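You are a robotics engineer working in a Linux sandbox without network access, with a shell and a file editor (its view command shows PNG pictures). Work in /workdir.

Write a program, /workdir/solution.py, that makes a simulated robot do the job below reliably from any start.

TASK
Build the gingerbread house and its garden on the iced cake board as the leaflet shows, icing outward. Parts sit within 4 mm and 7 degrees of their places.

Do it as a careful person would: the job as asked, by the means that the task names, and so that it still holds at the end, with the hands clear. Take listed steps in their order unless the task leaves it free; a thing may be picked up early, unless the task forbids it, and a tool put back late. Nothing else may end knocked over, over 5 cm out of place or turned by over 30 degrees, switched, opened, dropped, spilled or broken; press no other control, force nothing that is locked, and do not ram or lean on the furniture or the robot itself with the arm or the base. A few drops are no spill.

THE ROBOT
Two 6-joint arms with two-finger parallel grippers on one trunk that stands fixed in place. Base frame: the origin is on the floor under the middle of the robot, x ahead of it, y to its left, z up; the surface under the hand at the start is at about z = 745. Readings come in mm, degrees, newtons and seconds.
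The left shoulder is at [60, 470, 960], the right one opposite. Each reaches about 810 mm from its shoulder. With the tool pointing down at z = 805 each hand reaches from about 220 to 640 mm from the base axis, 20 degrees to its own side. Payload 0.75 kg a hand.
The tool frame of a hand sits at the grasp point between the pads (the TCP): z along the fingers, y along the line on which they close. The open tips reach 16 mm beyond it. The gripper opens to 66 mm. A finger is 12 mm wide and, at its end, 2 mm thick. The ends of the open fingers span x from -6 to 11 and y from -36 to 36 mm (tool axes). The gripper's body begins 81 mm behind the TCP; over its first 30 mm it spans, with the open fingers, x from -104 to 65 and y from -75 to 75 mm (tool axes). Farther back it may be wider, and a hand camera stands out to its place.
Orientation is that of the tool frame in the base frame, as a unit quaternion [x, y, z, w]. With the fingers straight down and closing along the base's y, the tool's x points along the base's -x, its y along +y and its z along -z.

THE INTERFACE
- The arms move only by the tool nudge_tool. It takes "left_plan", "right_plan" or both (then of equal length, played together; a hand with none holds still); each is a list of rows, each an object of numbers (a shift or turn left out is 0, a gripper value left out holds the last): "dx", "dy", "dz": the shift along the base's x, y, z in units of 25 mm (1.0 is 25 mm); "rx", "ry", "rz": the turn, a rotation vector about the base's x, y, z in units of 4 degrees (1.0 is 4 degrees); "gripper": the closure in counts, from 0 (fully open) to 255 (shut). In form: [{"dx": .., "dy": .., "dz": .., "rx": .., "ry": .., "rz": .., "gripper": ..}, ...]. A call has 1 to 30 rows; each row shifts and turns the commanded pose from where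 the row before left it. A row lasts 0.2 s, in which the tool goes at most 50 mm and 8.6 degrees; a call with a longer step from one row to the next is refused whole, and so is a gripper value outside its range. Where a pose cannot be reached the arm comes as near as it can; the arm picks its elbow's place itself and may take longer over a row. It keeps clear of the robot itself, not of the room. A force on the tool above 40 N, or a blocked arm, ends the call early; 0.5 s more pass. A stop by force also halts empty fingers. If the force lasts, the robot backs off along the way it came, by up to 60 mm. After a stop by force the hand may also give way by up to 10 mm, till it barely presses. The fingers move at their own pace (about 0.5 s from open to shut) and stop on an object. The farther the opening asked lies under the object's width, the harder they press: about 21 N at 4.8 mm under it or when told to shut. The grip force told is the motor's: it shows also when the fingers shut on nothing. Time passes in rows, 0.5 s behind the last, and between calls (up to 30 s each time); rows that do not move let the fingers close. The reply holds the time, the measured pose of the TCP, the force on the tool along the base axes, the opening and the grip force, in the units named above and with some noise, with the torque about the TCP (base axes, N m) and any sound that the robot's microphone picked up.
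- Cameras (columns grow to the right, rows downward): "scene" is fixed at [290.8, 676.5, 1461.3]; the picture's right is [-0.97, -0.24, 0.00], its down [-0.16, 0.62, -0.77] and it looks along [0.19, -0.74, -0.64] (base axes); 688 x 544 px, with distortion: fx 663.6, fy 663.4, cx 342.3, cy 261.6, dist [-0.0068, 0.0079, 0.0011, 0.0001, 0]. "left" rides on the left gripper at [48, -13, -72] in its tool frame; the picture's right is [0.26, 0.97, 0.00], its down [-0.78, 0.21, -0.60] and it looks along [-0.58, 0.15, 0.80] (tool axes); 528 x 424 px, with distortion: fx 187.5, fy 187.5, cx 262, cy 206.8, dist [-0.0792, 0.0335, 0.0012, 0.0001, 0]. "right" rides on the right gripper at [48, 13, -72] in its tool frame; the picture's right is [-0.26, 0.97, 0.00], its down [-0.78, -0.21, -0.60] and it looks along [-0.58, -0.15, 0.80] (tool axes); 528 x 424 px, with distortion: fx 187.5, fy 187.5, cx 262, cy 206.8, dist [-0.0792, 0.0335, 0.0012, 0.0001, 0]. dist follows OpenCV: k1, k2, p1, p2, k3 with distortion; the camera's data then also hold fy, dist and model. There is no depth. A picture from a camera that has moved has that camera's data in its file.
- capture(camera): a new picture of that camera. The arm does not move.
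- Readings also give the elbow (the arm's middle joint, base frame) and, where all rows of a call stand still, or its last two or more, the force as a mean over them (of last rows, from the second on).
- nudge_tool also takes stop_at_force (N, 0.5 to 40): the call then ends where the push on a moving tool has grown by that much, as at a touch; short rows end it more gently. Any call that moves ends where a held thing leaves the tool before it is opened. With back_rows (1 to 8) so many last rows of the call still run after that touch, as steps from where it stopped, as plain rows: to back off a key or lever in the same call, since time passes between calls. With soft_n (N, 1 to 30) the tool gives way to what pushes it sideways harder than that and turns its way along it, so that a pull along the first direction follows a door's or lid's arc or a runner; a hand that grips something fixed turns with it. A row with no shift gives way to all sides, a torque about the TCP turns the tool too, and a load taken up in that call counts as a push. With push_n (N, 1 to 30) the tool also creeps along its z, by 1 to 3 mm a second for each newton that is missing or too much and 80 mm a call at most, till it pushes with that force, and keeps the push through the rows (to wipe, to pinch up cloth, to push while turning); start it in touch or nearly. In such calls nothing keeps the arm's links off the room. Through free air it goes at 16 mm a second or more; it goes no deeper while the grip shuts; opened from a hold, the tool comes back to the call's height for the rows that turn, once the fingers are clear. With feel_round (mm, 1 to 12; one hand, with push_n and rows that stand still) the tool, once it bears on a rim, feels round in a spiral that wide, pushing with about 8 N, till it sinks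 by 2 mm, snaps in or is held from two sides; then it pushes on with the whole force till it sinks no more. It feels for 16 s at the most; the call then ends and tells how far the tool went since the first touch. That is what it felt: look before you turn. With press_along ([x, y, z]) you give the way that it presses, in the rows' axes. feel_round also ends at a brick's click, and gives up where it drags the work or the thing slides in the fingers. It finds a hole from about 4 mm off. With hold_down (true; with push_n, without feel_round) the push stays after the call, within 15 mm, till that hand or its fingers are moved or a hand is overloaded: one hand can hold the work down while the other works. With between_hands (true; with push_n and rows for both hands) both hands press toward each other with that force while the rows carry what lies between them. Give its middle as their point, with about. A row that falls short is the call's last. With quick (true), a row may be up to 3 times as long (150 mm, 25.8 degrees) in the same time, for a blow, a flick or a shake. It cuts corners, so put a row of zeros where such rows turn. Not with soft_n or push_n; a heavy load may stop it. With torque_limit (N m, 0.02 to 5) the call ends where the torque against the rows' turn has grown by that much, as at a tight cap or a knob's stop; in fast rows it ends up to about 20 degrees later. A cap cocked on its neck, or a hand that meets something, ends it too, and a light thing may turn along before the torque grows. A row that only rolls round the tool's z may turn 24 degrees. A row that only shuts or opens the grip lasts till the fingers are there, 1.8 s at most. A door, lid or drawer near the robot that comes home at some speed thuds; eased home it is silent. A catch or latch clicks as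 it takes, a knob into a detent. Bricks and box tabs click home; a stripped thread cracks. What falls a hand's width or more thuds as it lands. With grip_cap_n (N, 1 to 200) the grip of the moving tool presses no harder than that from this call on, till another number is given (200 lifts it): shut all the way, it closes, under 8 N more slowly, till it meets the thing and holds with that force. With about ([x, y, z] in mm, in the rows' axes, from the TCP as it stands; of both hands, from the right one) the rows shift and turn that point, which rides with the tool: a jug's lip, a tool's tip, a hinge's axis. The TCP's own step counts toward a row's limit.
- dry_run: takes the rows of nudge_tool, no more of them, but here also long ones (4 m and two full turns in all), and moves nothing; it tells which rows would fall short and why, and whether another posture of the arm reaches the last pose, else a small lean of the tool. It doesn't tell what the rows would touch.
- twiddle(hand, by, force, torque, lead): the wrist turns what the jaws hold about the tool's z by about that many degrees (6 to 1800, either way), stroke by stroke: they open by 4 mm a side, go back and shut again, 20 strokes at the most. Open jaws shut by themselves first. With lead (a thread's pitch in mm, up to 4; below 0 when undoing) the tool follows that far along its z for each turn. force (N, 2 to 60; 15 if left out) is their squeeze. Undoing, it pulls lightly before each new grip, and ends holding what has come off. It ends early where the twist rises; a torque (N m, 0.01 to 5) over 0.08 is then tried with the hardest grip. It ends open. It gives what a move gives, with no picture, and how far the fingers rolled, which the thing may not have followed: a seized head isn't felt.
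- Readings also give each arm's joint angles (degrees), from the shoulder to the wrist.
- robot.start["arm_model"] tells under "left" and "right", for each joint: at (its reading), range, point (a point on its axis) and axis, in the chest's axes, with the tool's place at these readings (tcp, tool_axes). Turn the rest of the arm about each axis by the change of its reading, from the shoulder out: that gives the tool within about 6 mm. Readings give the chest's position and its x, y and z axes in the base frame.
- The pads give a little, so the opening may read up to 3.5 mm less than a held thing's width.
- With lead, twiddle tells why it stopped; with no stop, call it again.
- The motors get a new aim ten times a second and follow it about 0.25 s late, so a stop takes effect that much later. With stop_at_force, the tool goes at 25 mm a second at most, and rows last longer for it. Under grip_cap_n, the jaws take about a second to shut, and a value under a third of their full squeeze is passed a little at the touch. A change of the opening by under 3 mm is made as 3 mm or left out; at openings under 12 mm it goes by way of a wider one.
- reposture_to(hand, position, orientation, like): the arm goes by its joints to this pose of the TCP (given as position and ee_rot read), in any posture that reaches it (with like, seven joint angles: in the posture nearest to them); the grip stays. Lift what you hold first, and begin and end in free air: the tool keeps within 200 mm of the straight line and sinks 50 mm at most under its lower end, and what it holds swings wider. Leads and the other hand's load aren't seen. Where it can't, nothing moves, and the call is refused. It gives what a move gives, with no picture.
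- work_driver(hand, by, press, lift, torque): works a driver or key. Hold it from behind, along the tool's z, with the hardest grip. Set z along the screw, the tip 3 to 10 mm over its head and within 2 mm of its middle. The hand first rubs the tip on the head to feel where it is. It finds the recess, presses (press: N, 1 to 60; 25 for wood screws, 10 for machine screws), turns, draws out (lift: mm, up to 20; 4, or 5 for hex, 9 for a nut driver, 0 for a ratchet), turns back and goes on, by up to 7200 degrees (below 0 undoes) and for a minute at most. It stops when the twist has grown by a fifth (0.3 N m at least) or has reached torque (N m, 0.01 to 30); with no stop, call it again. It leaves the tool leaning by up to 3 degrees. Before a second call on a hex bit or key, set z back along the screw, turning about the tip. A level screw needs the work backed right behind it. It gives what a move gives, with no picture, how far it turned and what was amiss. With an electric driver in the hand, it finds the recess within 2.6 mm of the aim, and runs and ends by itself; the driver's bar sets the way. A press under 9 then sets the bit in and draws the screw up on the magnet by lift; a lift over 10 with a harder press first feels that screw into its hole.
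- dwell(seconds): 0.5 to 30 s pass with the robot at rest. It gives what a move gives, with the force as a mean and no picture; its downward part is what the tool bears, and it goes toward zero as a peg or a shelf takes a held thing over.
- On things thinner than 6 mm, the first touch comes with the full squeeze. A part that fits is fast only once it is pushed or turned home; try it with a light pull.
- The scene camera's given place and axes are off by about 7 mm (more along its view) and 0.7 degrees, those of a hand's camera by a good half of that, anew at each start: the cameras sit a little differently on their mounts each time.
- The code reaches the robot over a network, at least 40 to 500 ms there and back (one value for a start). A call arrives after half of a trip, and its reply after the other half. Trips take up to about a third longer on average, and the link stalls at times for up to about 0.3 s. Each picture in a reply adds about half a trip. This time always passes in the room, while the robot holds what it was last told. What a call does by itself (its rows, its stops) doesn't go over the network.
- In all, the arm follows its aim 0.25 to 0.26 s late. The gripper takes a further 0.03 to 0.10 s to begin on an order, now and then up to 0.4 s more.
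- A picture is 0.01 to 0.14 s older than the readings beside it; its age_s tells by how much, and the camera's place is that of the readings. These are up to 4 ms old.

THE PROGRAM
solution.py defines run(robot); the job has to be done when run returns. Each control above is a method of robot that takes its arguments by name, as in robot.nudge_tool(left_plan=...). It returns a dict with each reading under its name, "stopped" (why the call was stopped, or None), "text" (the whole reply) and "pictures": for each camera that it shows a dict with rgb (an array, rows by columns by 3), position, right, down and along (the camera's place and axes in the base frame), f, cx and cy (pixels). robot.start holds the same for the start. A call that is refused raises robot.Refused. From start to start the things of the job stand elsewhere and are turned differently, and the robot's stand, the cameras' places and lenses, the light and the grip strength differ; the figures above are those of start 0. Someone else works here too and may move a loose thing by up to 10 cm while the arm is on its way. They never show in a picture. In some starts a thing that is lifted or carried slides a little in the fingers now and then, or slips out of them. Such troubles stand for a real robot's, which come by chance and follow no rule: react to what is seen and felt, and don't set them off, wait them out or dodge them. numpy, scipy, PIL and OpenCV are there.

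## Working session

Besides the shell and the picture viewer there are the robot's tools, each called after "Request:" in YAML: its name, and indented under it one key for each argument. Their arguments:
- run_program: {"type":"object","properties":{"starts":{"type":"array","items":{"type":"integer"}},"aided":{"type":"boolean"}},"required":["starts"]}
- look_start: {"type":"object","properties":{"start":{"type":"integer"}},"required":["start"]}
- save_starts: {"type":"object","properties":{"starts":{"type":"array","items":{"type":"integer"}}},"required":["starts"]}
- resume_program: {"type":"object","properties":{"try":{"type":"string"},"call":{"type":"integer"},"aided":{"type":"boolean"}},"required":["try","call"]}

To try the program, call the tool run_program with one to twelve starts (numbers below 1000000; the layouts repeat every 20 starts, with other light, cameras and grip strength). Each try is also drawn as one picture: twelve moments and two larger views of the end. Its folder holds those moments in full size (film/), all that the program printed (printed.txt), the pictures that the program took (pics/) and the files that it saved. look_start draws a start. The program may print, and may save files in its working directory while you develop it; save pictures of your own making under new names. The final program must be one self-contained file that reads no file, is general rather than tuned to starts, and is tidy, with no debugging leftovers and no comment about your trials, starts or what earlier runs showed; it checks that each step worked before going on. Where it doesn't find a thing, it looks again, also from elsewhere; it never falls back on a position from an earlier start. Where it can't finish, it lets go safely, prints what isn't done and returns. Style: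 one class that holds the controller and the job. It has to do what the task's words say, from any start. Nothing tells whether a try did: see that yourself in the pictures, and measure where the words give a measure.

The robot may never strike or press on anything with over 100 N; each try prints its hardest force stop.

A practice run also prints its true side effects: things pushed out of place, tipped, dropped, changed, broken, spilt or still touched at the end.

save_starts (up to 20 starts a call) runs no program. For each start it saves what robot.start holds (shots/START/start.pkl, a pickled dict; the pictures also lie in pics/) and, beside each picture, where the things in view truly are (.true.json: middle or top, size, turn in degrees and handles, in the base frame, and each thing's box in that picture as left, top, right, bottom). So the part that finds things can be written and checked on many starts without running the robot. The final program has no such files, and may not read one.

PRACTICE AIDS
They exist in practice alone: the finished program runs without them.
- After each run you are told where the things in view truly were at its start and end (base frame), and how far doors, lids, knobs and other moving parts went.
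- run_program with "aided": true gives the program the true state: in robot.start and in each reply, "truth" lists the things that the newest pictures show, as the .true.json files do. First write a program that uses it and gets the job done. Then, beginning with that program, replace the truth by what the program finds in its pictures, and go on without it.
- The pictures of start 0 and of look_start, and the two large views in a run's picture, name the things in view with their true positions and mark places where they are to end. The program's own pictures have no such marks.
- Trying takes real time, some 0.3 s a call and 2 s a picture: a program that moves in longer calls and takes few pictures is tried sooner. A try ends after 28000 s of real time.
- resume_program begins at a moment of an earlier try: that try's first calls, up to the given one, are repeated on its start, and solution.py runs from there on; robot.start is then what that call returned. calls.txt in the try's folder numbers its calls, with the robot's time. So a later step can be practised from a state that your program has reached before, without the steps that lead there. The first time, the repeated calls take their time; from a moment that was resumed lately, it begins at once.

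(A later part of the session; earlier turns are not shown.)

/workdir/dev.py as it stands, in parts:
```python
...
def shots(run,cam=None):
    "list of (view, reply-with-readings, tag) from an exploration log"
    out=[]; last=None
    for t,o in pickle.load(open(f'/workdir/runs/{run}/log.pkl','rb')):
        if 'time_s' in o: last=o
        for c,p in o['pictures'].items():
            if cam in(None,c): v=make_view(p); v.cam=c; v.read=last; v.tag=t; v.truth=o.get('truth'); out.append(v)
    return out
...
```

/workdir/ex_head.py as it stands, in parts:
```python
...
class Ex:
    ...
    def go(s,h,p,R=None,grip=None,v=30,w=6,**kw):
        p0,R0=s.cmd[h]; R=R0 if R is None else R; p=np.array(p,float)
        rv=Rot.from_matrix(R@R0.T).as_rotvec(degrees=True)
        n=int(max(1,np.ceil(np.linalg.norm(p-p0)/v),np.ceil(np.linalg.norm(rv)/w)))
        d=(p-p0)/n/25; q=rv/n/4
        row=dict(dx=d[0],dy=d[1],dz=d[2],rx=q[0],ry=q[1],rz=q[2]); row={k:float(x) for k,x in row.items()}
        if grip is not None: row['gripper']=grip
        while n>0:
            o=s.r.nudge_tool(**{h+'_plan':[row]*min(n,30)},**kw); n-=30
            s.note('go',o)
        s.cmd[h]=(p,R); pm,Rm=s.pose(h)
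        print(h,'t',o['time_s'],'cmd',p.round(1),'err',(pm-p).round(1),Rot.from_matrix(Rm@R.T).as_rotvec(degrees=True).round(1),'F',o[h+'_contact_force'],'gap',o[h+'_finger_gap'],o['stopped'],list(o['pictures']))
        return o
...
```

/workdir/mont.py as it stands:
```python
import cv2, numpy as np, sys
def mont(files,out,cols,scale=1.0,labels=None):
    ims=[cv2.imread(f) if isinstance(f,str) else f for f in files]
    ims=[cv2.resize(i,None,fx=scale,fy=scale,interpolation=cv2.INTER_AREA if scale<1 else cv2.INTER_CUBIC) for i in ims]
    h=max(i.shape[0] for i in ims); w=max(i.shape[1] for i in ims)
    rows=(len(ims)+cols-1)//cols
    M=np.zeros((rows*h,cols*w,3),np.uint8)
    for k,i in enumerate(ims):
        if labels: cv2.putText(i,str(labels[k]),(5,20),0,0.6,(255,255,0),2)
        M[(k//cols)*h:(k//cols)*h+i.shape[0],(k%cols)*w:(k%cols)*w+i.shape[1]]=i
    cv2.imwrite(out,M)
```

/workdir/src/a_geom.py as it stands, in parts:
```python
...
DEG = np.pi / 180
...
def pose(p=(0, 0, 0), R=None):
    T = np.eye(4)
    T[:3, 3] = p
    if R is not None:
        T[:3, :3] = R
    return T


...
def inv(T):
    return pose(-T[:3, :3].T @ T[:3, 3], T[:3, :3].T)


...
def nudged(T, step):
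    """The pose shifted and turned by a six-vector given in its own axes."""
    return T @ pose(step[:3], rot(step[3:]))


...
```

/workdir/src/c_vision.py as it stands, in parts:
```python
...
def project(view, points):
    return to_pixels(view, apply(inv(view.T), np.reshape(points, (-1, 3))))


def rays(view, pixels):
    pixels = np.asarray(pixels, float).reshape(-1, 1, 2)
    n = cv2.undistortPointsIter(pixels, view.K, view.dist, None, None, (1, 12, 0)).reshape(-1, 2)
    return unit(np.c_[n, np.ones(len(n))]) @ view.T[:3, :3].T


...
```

View /workdir/v/a.png

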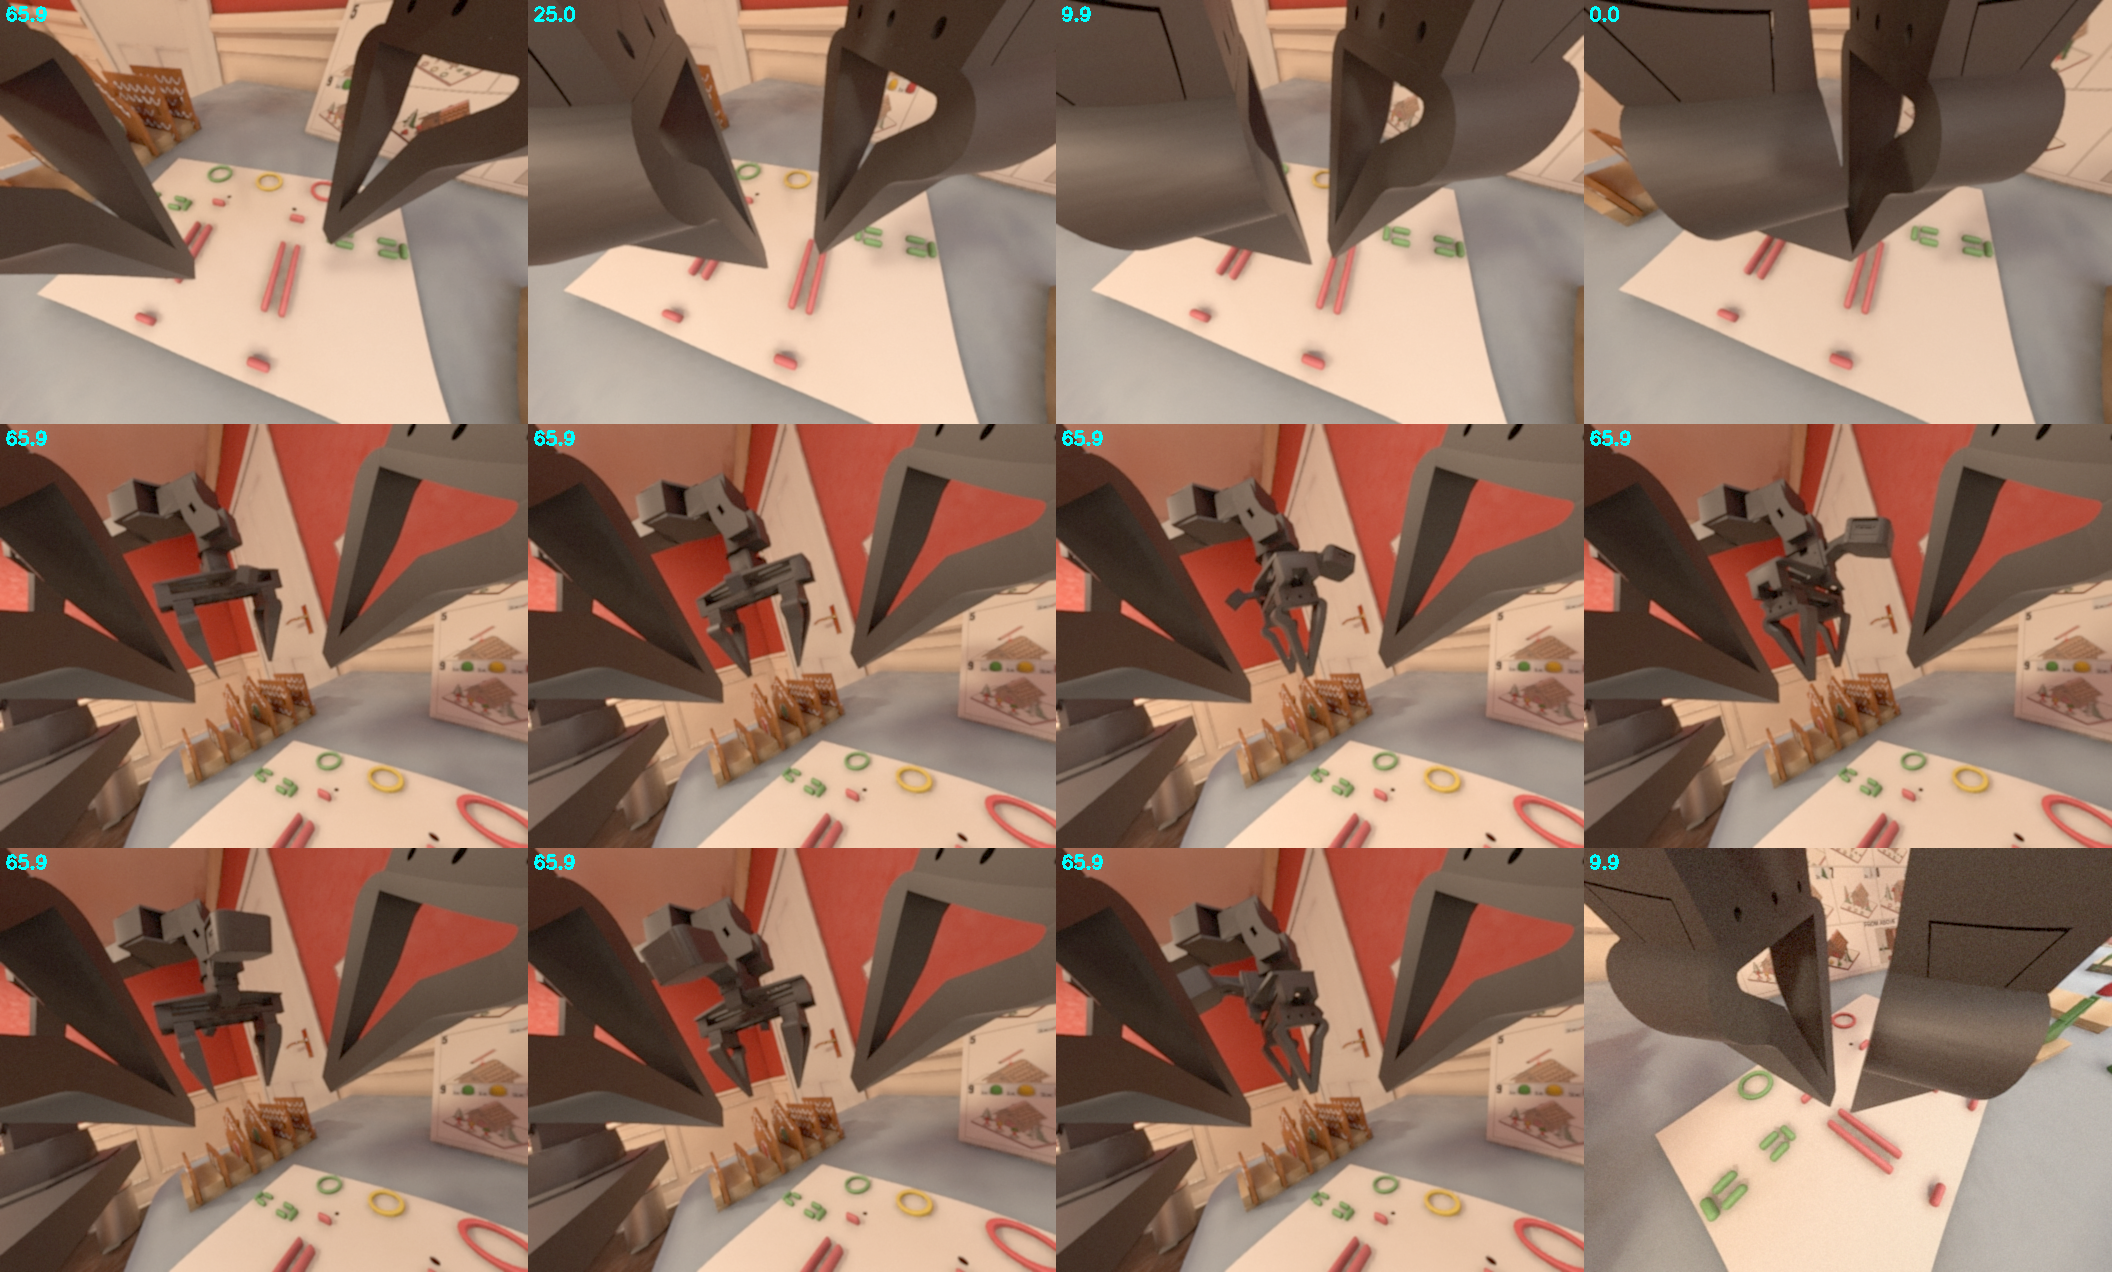

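View /workdir/start0/pics/000_scene.png

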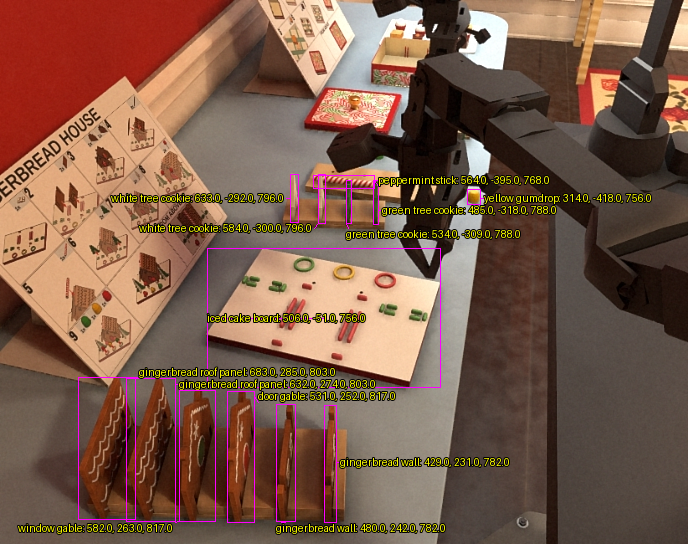

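```bash
cd /workdir; cat > t5.py <<'E'
from dev import *
for r in ('005_start9','005_start6','005_start12'):
    V=shots(r); print(r,[(i,v.cam[0],v.tag.split(':')[-1]) for i,v in enumerate(V)])
V=shots('005_start9')
for t in V[0].truth: print(t['name'],t['centre'],t['size'],t['yaw'],t.get('tilt'))
E
python t5.py
```

```text
005_start9 [(0, 's', ''), (1, 'r', ''), (2, 'r', ''), (3, 'r', ''), (4, 'r', ''), (5, 'r', ''), (6, 'r', ''), (7, 'r', ''), (8, 'r', ''), (9, 'r', ''), (10, 'r', ''), (11, 'r', ''), (12, 'r', ''), (13, 'r', ''), (14, 'r', ''), (15, 'r', ''), (16, 'r', ''), (17, 'r', ''), (18, 'r', ''), (19, 'l', ''), (20, 'l', ''), (21, 'l', ''), (22, 'l', ''), (23, 'l', ''), (24, 'l', ''), (25, 'l', ''), (26, 'l', ''), (27, 'l', ''), (28, 'l', ''), (29, 'l', ''), (30, 'l', ''), (31, 'l', ''), (32, 'l', ''), (33, 'l', ''), (34, 'l', ''), (35, 'l', ''), (36, 'l', ''), (37, 'l', '')]
005_start6 [(0, 's', ''), (1, 'r', ''), (2, 'r', ''), (3, 'r', ''), (4, 'r', ''), (5, 'r', ''), (6, 'r', ''), (7, 'r', ''), (8, 'r', ''), (9, 'r', ''), (10, 'r', ''), (11, 'r', ''), (12, 'r', ''), (13, 'r', ''), (14, 'r', ''), (15, 'r', ''), (16, 'r', ''), (17, 'l', ''), (18, 'l', ''), (19, 'l', ''), (20, 'l', ''), (21, 'l', ''), (22, 'l', ''), (23, 'l', ''), (24, 'l', ''), (25, 'l', ''), (26, 'l', ''), (27, 'l', ''), (28, 'l', ''), (29, 'l', ''), (30, 'l', ''), (31, 'l', ''), (32, 'l', ''), (33, 'l', ''), (34, 'l', ''), (35, 'l', '')]
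005_start12 [(0, 's', ''), (1, 'r', ''), (2, 'r', ''), (3, 'r', ''), (4, 'r', ''), (5, 'r', ''), (6, 'r', ''), (7, 'r', ''), (8, 'r', ''), (9, 'r', ''), (10, 'r', ''), (11, 'r', ''), (12, 'r', ''), (13, 'r', ''), (14, 'r', ''), (15, 'r', ''), (16, 'r', ''), (17, 'r', ''), (18, 'r', ''), (19, 'l', ''), (20, 'l', ''), (21, 'l', ''), (22, 'l', ''), (23, 'l', ''), (24, 'l', ''), (25, 'l', ''), (26, 'l', ''), (27, 'l', ''), (28, 'l', ''), (29, 'l', ''), (30, 'l', ''), (31, 'l', ''), (32, 'l', ''), (33, 'l', ''), (34, 'l', ''), (35, 'l', ''), (36, 'l', ''), (37, 'l', '')]
iced cake board [431.0, -3.0, 756.0] [310.0, 216.0, 22.0] 2.0 0
gingerbread wall [339.0, 282.0, 782.0] [122.0, 7.0, 58.0] -95.0 0
door gable [443.0, 272.0, 817.0] [128.0, 7.0, 128.0] -95.0 0
gingerbread roof panel [546.0, 262.0, 803.0] [128.0, 100.0, 7.0] -95.0 90
gingerbread wall [391.0, 277.0, 782.0] [122.0, 7.0, 58.0] -95.0 0
window gable [495.0, 267.0, 817.0] [128.0, 7.0, 128.0] -95.0 0
gingerbread roof panel [598.0, 257.0, 803.0] [128.0, 100.0, 7.0] -95.0 90
green tree cookie [447.0, -259.0, 788.0] [60.0, 7.0, 70.0] -95.0 0
white tree cookie [547.0, -268.0, 796.0] [60.0, 7.0, 86.0] -95.0 0
green tree cookie [497.0, -263.0, 788.0] [60.0, 7.0, 70.0] -95.0 0
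white tree cookie [597.0, -272.0, 796.0] [60.0, 7.0, 86.0] -95.0 0
peppermint stick [486.0, -352.0, 768.0] [12.0, 12.0, 120.0] -91.0 90
lollipop [551.0, -175.0, 753.0] [23.0, 23.0, 64.0] -134.0 79
lollipop [337.0, -477.0, 753.0] [23.0, 23.0, 64.0] -152.0 79
red gumdrop [409.0, -164.0, 756.0] [24.0, 24.0, 23.0] 53.0 0
yellow gumdrop [300.0, -279.0, 756.0] [24.0, 24.0, 23.0] -28.0 0
```

```bash
cd /workdir; cat > t5.py <<'E'
from dev import *
V=shots('005_start9')
idx=[14,15,16,17,18,31,32,33,34,35,36,37]
mont([V[i].rgb[::-1,::-1,::-1].astype('uint8').copy() for i in idx],'v/a.png',4,1.0,idx)
E
python t5.py
```

```text
(no output)
```

View /workdir/v/a.png

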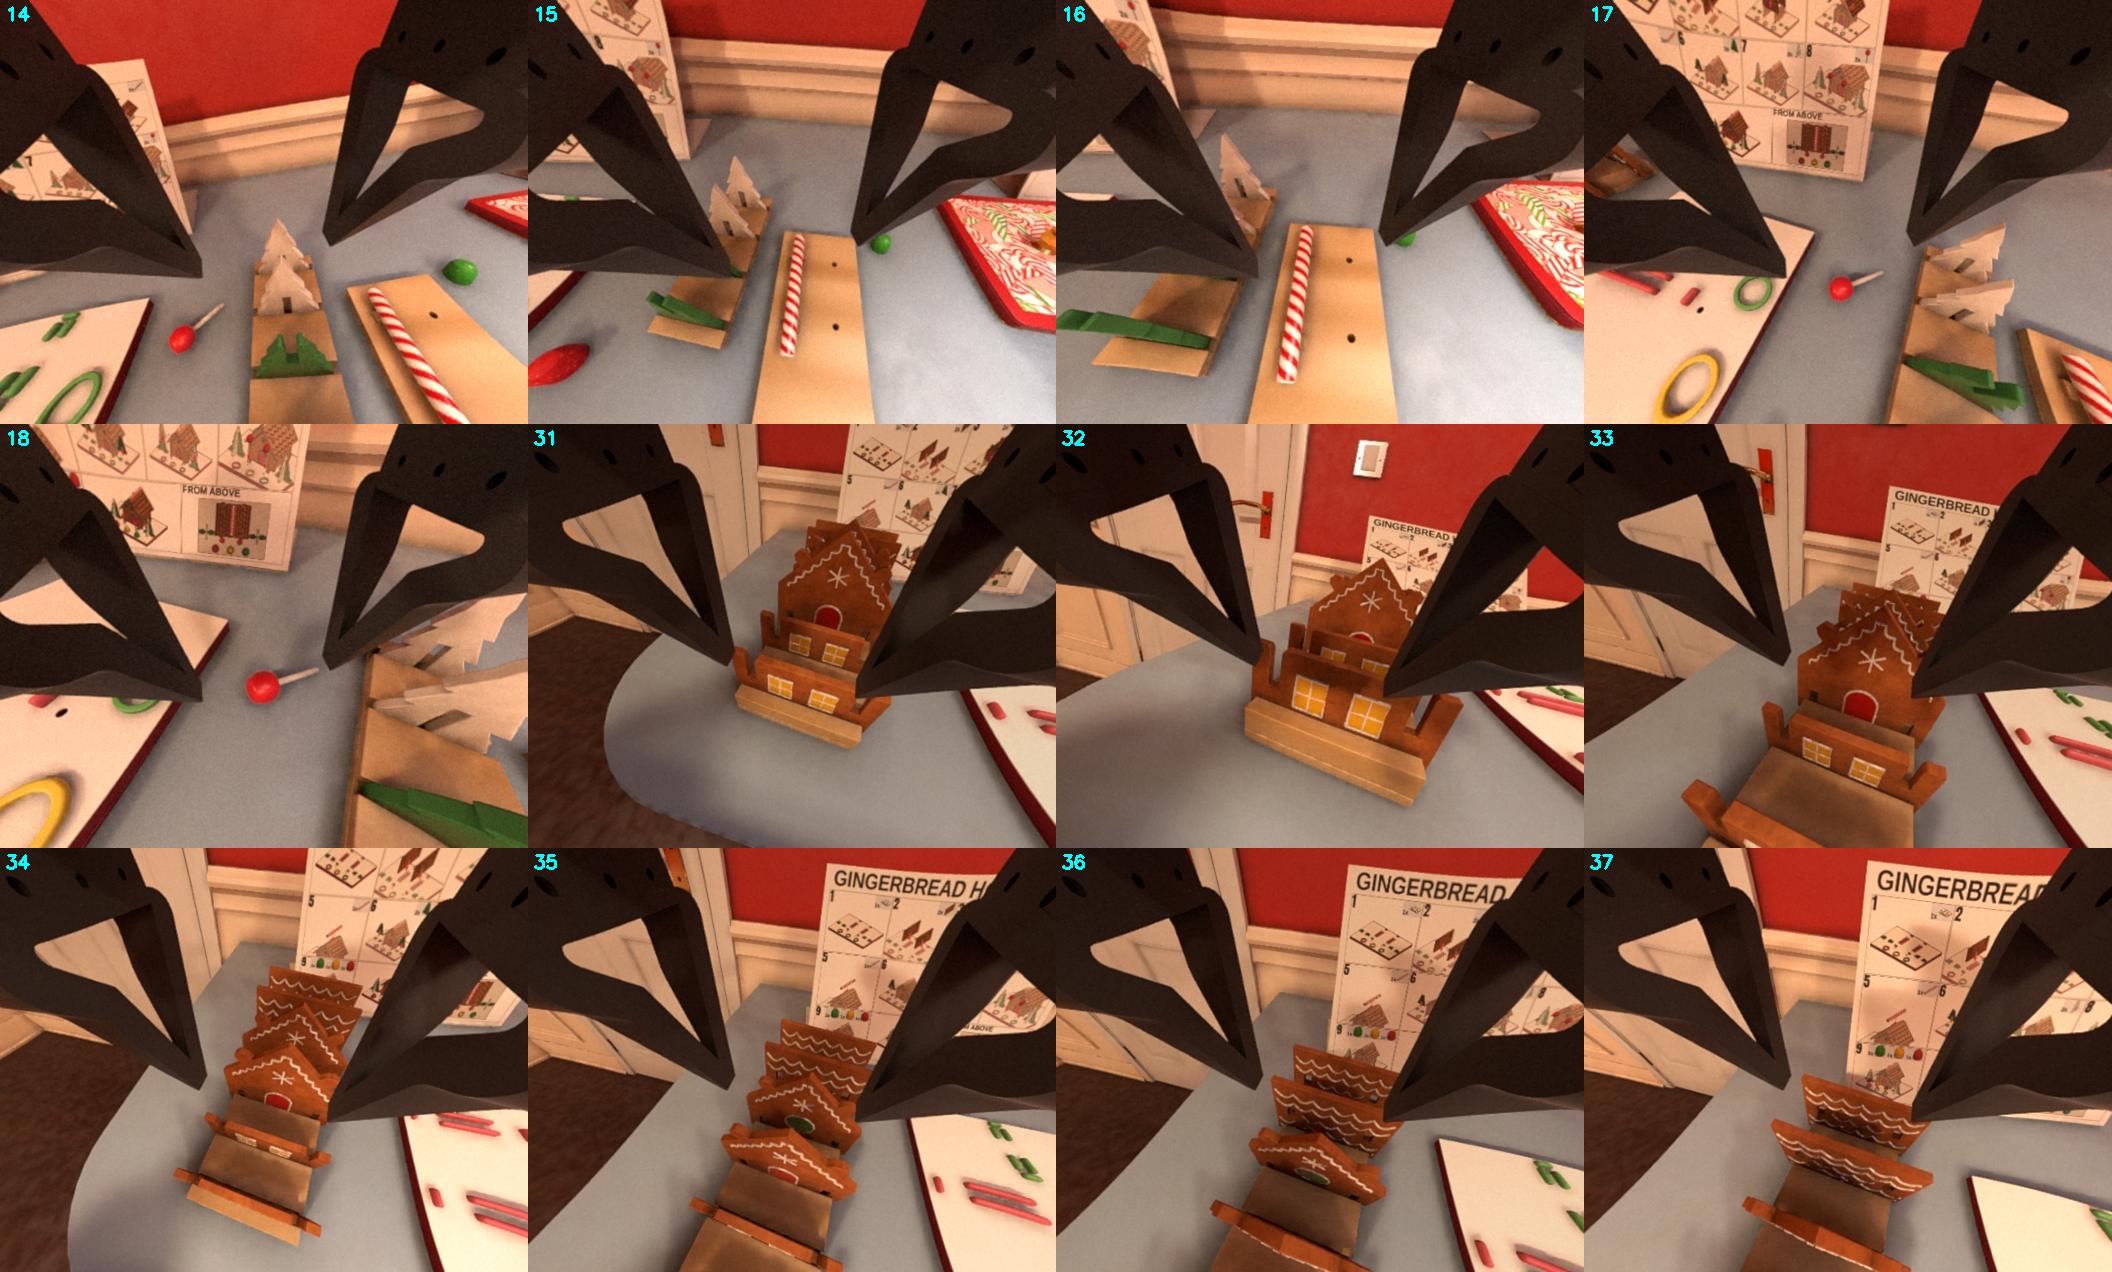

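```bash
cd /workdir; cat > t5.py <<'E'
from dev import *
V=shots('006_start19')
print([(i,v.cam[0],v.tag.split(':')[-1],v.read[v.cam+'_finger_gap']) for i,v in enumerate(V)])
def big(v,s=2):
    im=(255*(v.rgb[...,::-1]/255)**0.55).astype('uint8'); im=cv2.resize(im,None,fx=s,fy=s,interpolation=cv2.INTER_CUBIC)
    for u in range(0,528,50):
        for w in range(100,424,50):
            cv2.drawMarker(im,(int((u+.5)*s),int((w+.5)*s)),(255,255,0),cv2.MARKER_CROSS,6)
    for u in range(0,528,50): cv2.putText(im,str(u),(u*s-10,100*s+14),0,.45,(0,0,0),1)
    for w in range(150,424,50): cv2.putText(im,str(w),(4,w*s+4),0,.45,(255,0,0),1)
    return im[100*s:]
mont([big(V[i]) for i in (1,2,3,4)],'v/a.png',2)
E
python t5.py
```

```text
[(0, 'r', 'board', 65.9), (1, 'r', 'fing', 65.9), (2, 'r', 'fing', 45.1), (3, 'r', 'fing', 25.0), (4, 'r', 'fing', 9.9), (5, 'r', 'fing', 0.0), (6, 'r', 'board', 65.9), (7, 'r', 'board', 65.9), (8, 'l', 'board', 65.9), (9, 'l', 'fing', 65.9), (10, 'l', 'fing', 45.1), (11, 'l', 'fing', 25.0), (12, 'l', 'fing', 9.9), (13, 'l', 'fing', 0.0), (14, 'l', 'board', 65.9), (15, 'l', 'board', 65.9), (16, 'r', 'hand', 65.9), (17, 'r', 'hand', 65.9), (18, 'r', 'hand', 65.9), (19, 'r', 'hand', 65.9), (20, 'r', 'hand', 65.9), (21, 'r', 'hand', 65.9), (22, 'r', 'hand', 65.9)]
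```

View /workdir/v/a.png

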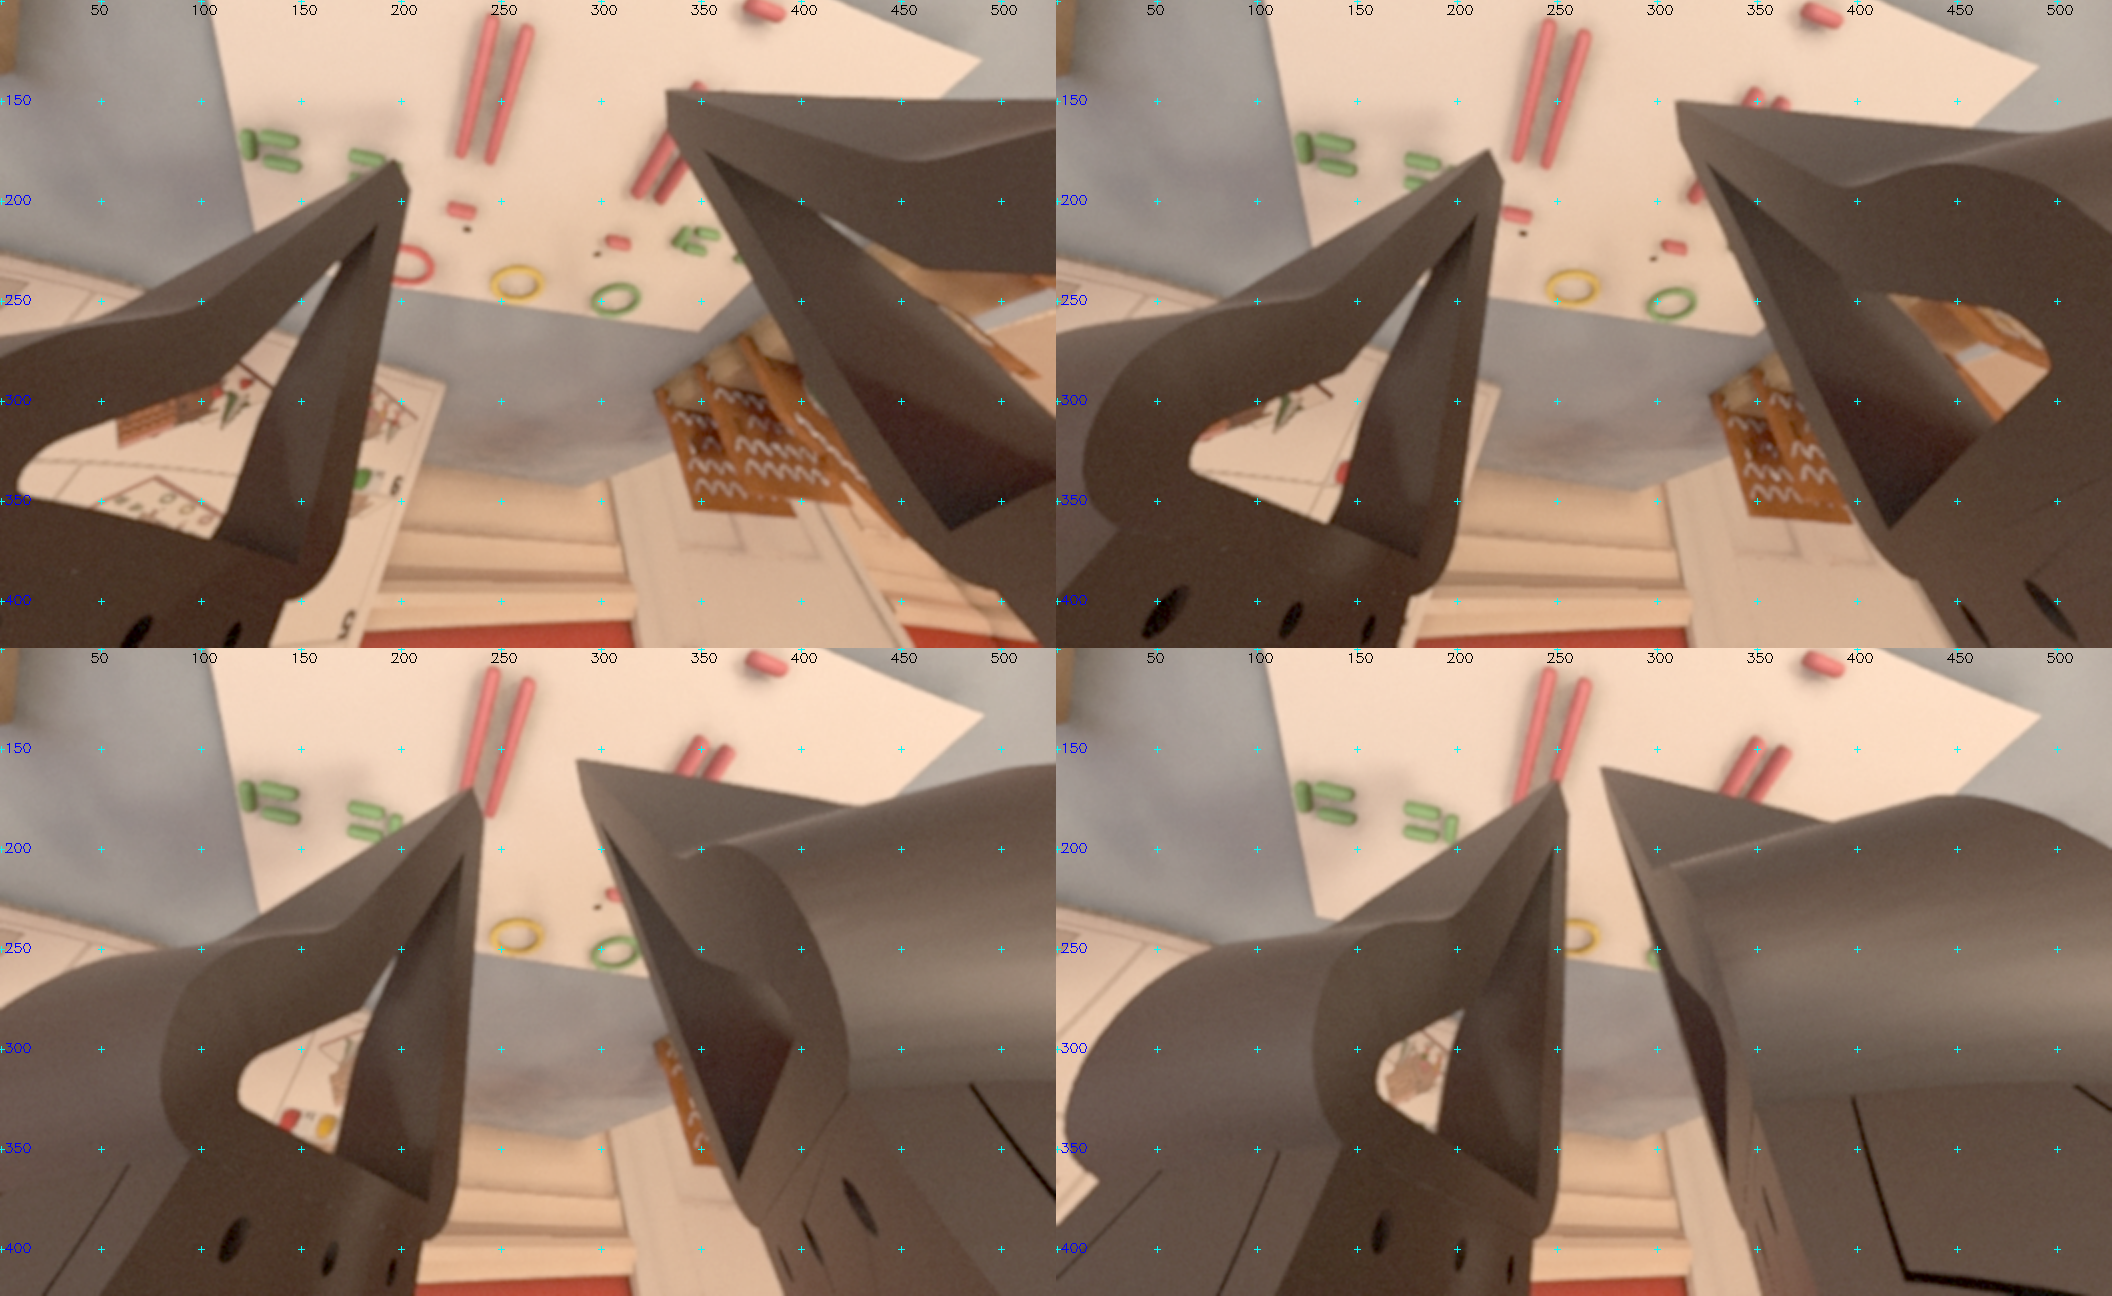

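```bash
cd /workdir; cat > t5.py <<'E'
from dev import *
from scipy.optimize import least_squares
V=shots('006_start19')
v=V[1]; T=pose(v.read['right_position'],Rotation.from_quat(v.read['right_ee_rot']).as_matrix()); M=inv(T)@v.T; print(M)
obs={1:{-1:[(196.5,179),(204.5,194),(187,212),(149,381)],1:[(333,144.5),(333.5,165),(352,174),(474,364)]},
2:{-1:[(216,174),(223,190),(209.5,207),(181,378)],1:[(309.5,150),(311.5,170),(325,181),(416.5,363)]},
3:{-1:[(235,169),(241,186),(231,203),(214,376)],1:[(288,155),(291,174),(300,187),(369,366)]},
4:{-1:[(250.5,165.5),(255,183),(248,200),(240,376)],1:[(271.5,158.5)]}}
def res(p):
    v.T=nudged(M,p[:6]*[1,1,1,DEG,DEG,DEG]); P=p[6:].reshape(-1,3); r=[]
    for i,o in obs.items():
        g=V[i].read['right_finger_gap']/2
        for s,u in o.items():
            r.append((project(v,(P[:len(u)]+Y*g)*[1,s,1])-np.array(u)+.25).ravel())
    return np.r_[np.concatenate(r),p[:6]/[3,3,3,.3,.3,.3]*.5]
o=least_squares(res,np.r_[np.zeros(6),5,0,16,-5,0,16,0,0,0,-10,0,-50]); print(o.x[:6],o.x[6:].reshape(-1,3),np.std(res(o.x)))
P=o.x[6:].reshape(-1,3); c=P.mean(0); n=np.linalg.svd(P-c)[2][2]; print(n)
def onplane(i,s,uv):
    d=rays(v,uv)*[1,s,1]; e=v.T[:3,3]*[1,s,1]-Y*V[i].read['right_finger_gap']/2
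    return e+d*(((c-e)@n)/(d@n))[:,None]
print(onplane(1,-1,[(172,360),(166,380),(157,394),(142,400),(135,420),(115,368),(9,345),(12,334),(28,322),(110,292),(110,252),(0,275)]))
print(onplane(2,-1,[(131,243),(70,256),(40,275),(20,300),(13,330),(20,355),(31,365),(0,400),(66,332),(75,316),(144,286)]))
print(onplane(2,1,[(394,193),(420,184),(460,182),(500,196),(393,243),(460,250),(497,283)]))
E
python t5.py
```

```text
[[ -0.25  -0.78  -0.58  47.89]
 [  0.97  -0.2   -0.15  12.53]
 [  0.    -0.6    0.8  -72.93]
 [  0.     0.     0.     1.  ]]
[-2.41  0.51  0.38  0.02 -0.2   0.37] [[ 13.99   0.41  10.05]
 [  4.53   0.22   9.27]
 [  7.86   1.94  -9.06]
 [-12.33   7.46 -61.25]] 0.46930992708085734
[-0.01  0.99  0.1 ]
[[-19.06   6.72 -55.14]
 [-19.84   7.22 -59.96]
 [-18.19   7.56 -63.17]
 [-13.06   7.77 -64.81]
 [-13.76   8.09 -67.94]
 [  0.98   7.48 -61.02]
 [ 23.04   7.69 -61.5 ]
 [ 24.09   7.58 -60.38]
 [ 23.82   7.41 -58.74]
 [ 14.82   6.35 -49.11]
 [ 21.9    5.66 -41.97]
 [ 32.66   7.06 -54.75]]
[[ 24.73   5.86 -43.64]
 [ 31.94   6.86 -52.8 ]
 [ 32.66   7.27 -56.79]
 [ 31.66   7.59 -59.9 ]
 [ 29.16   7.84 -62.56]
 [ 25.99   8.01 -64.41]
 [ 23.83   8.06 -65.06]
 [ 23.53   8.33 -67.69]
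 [ 23.25   7.67 -61.34]
 [ 23.91   7.47 -59.28]
 [ 14.96   6.33 -48.94]]
[[ 24.61   5.99 -44.94]
 [ 29.18   6.51 -49.63]
 [ 32.18   7.03 -54.5 ]
 [ 32.47   7.4  -58.07]
 [ 13.5    6.15 -47.29]
 [ 23.69   7.3  -57.71]
 [ 22.95   7.71 -61.73]]
```

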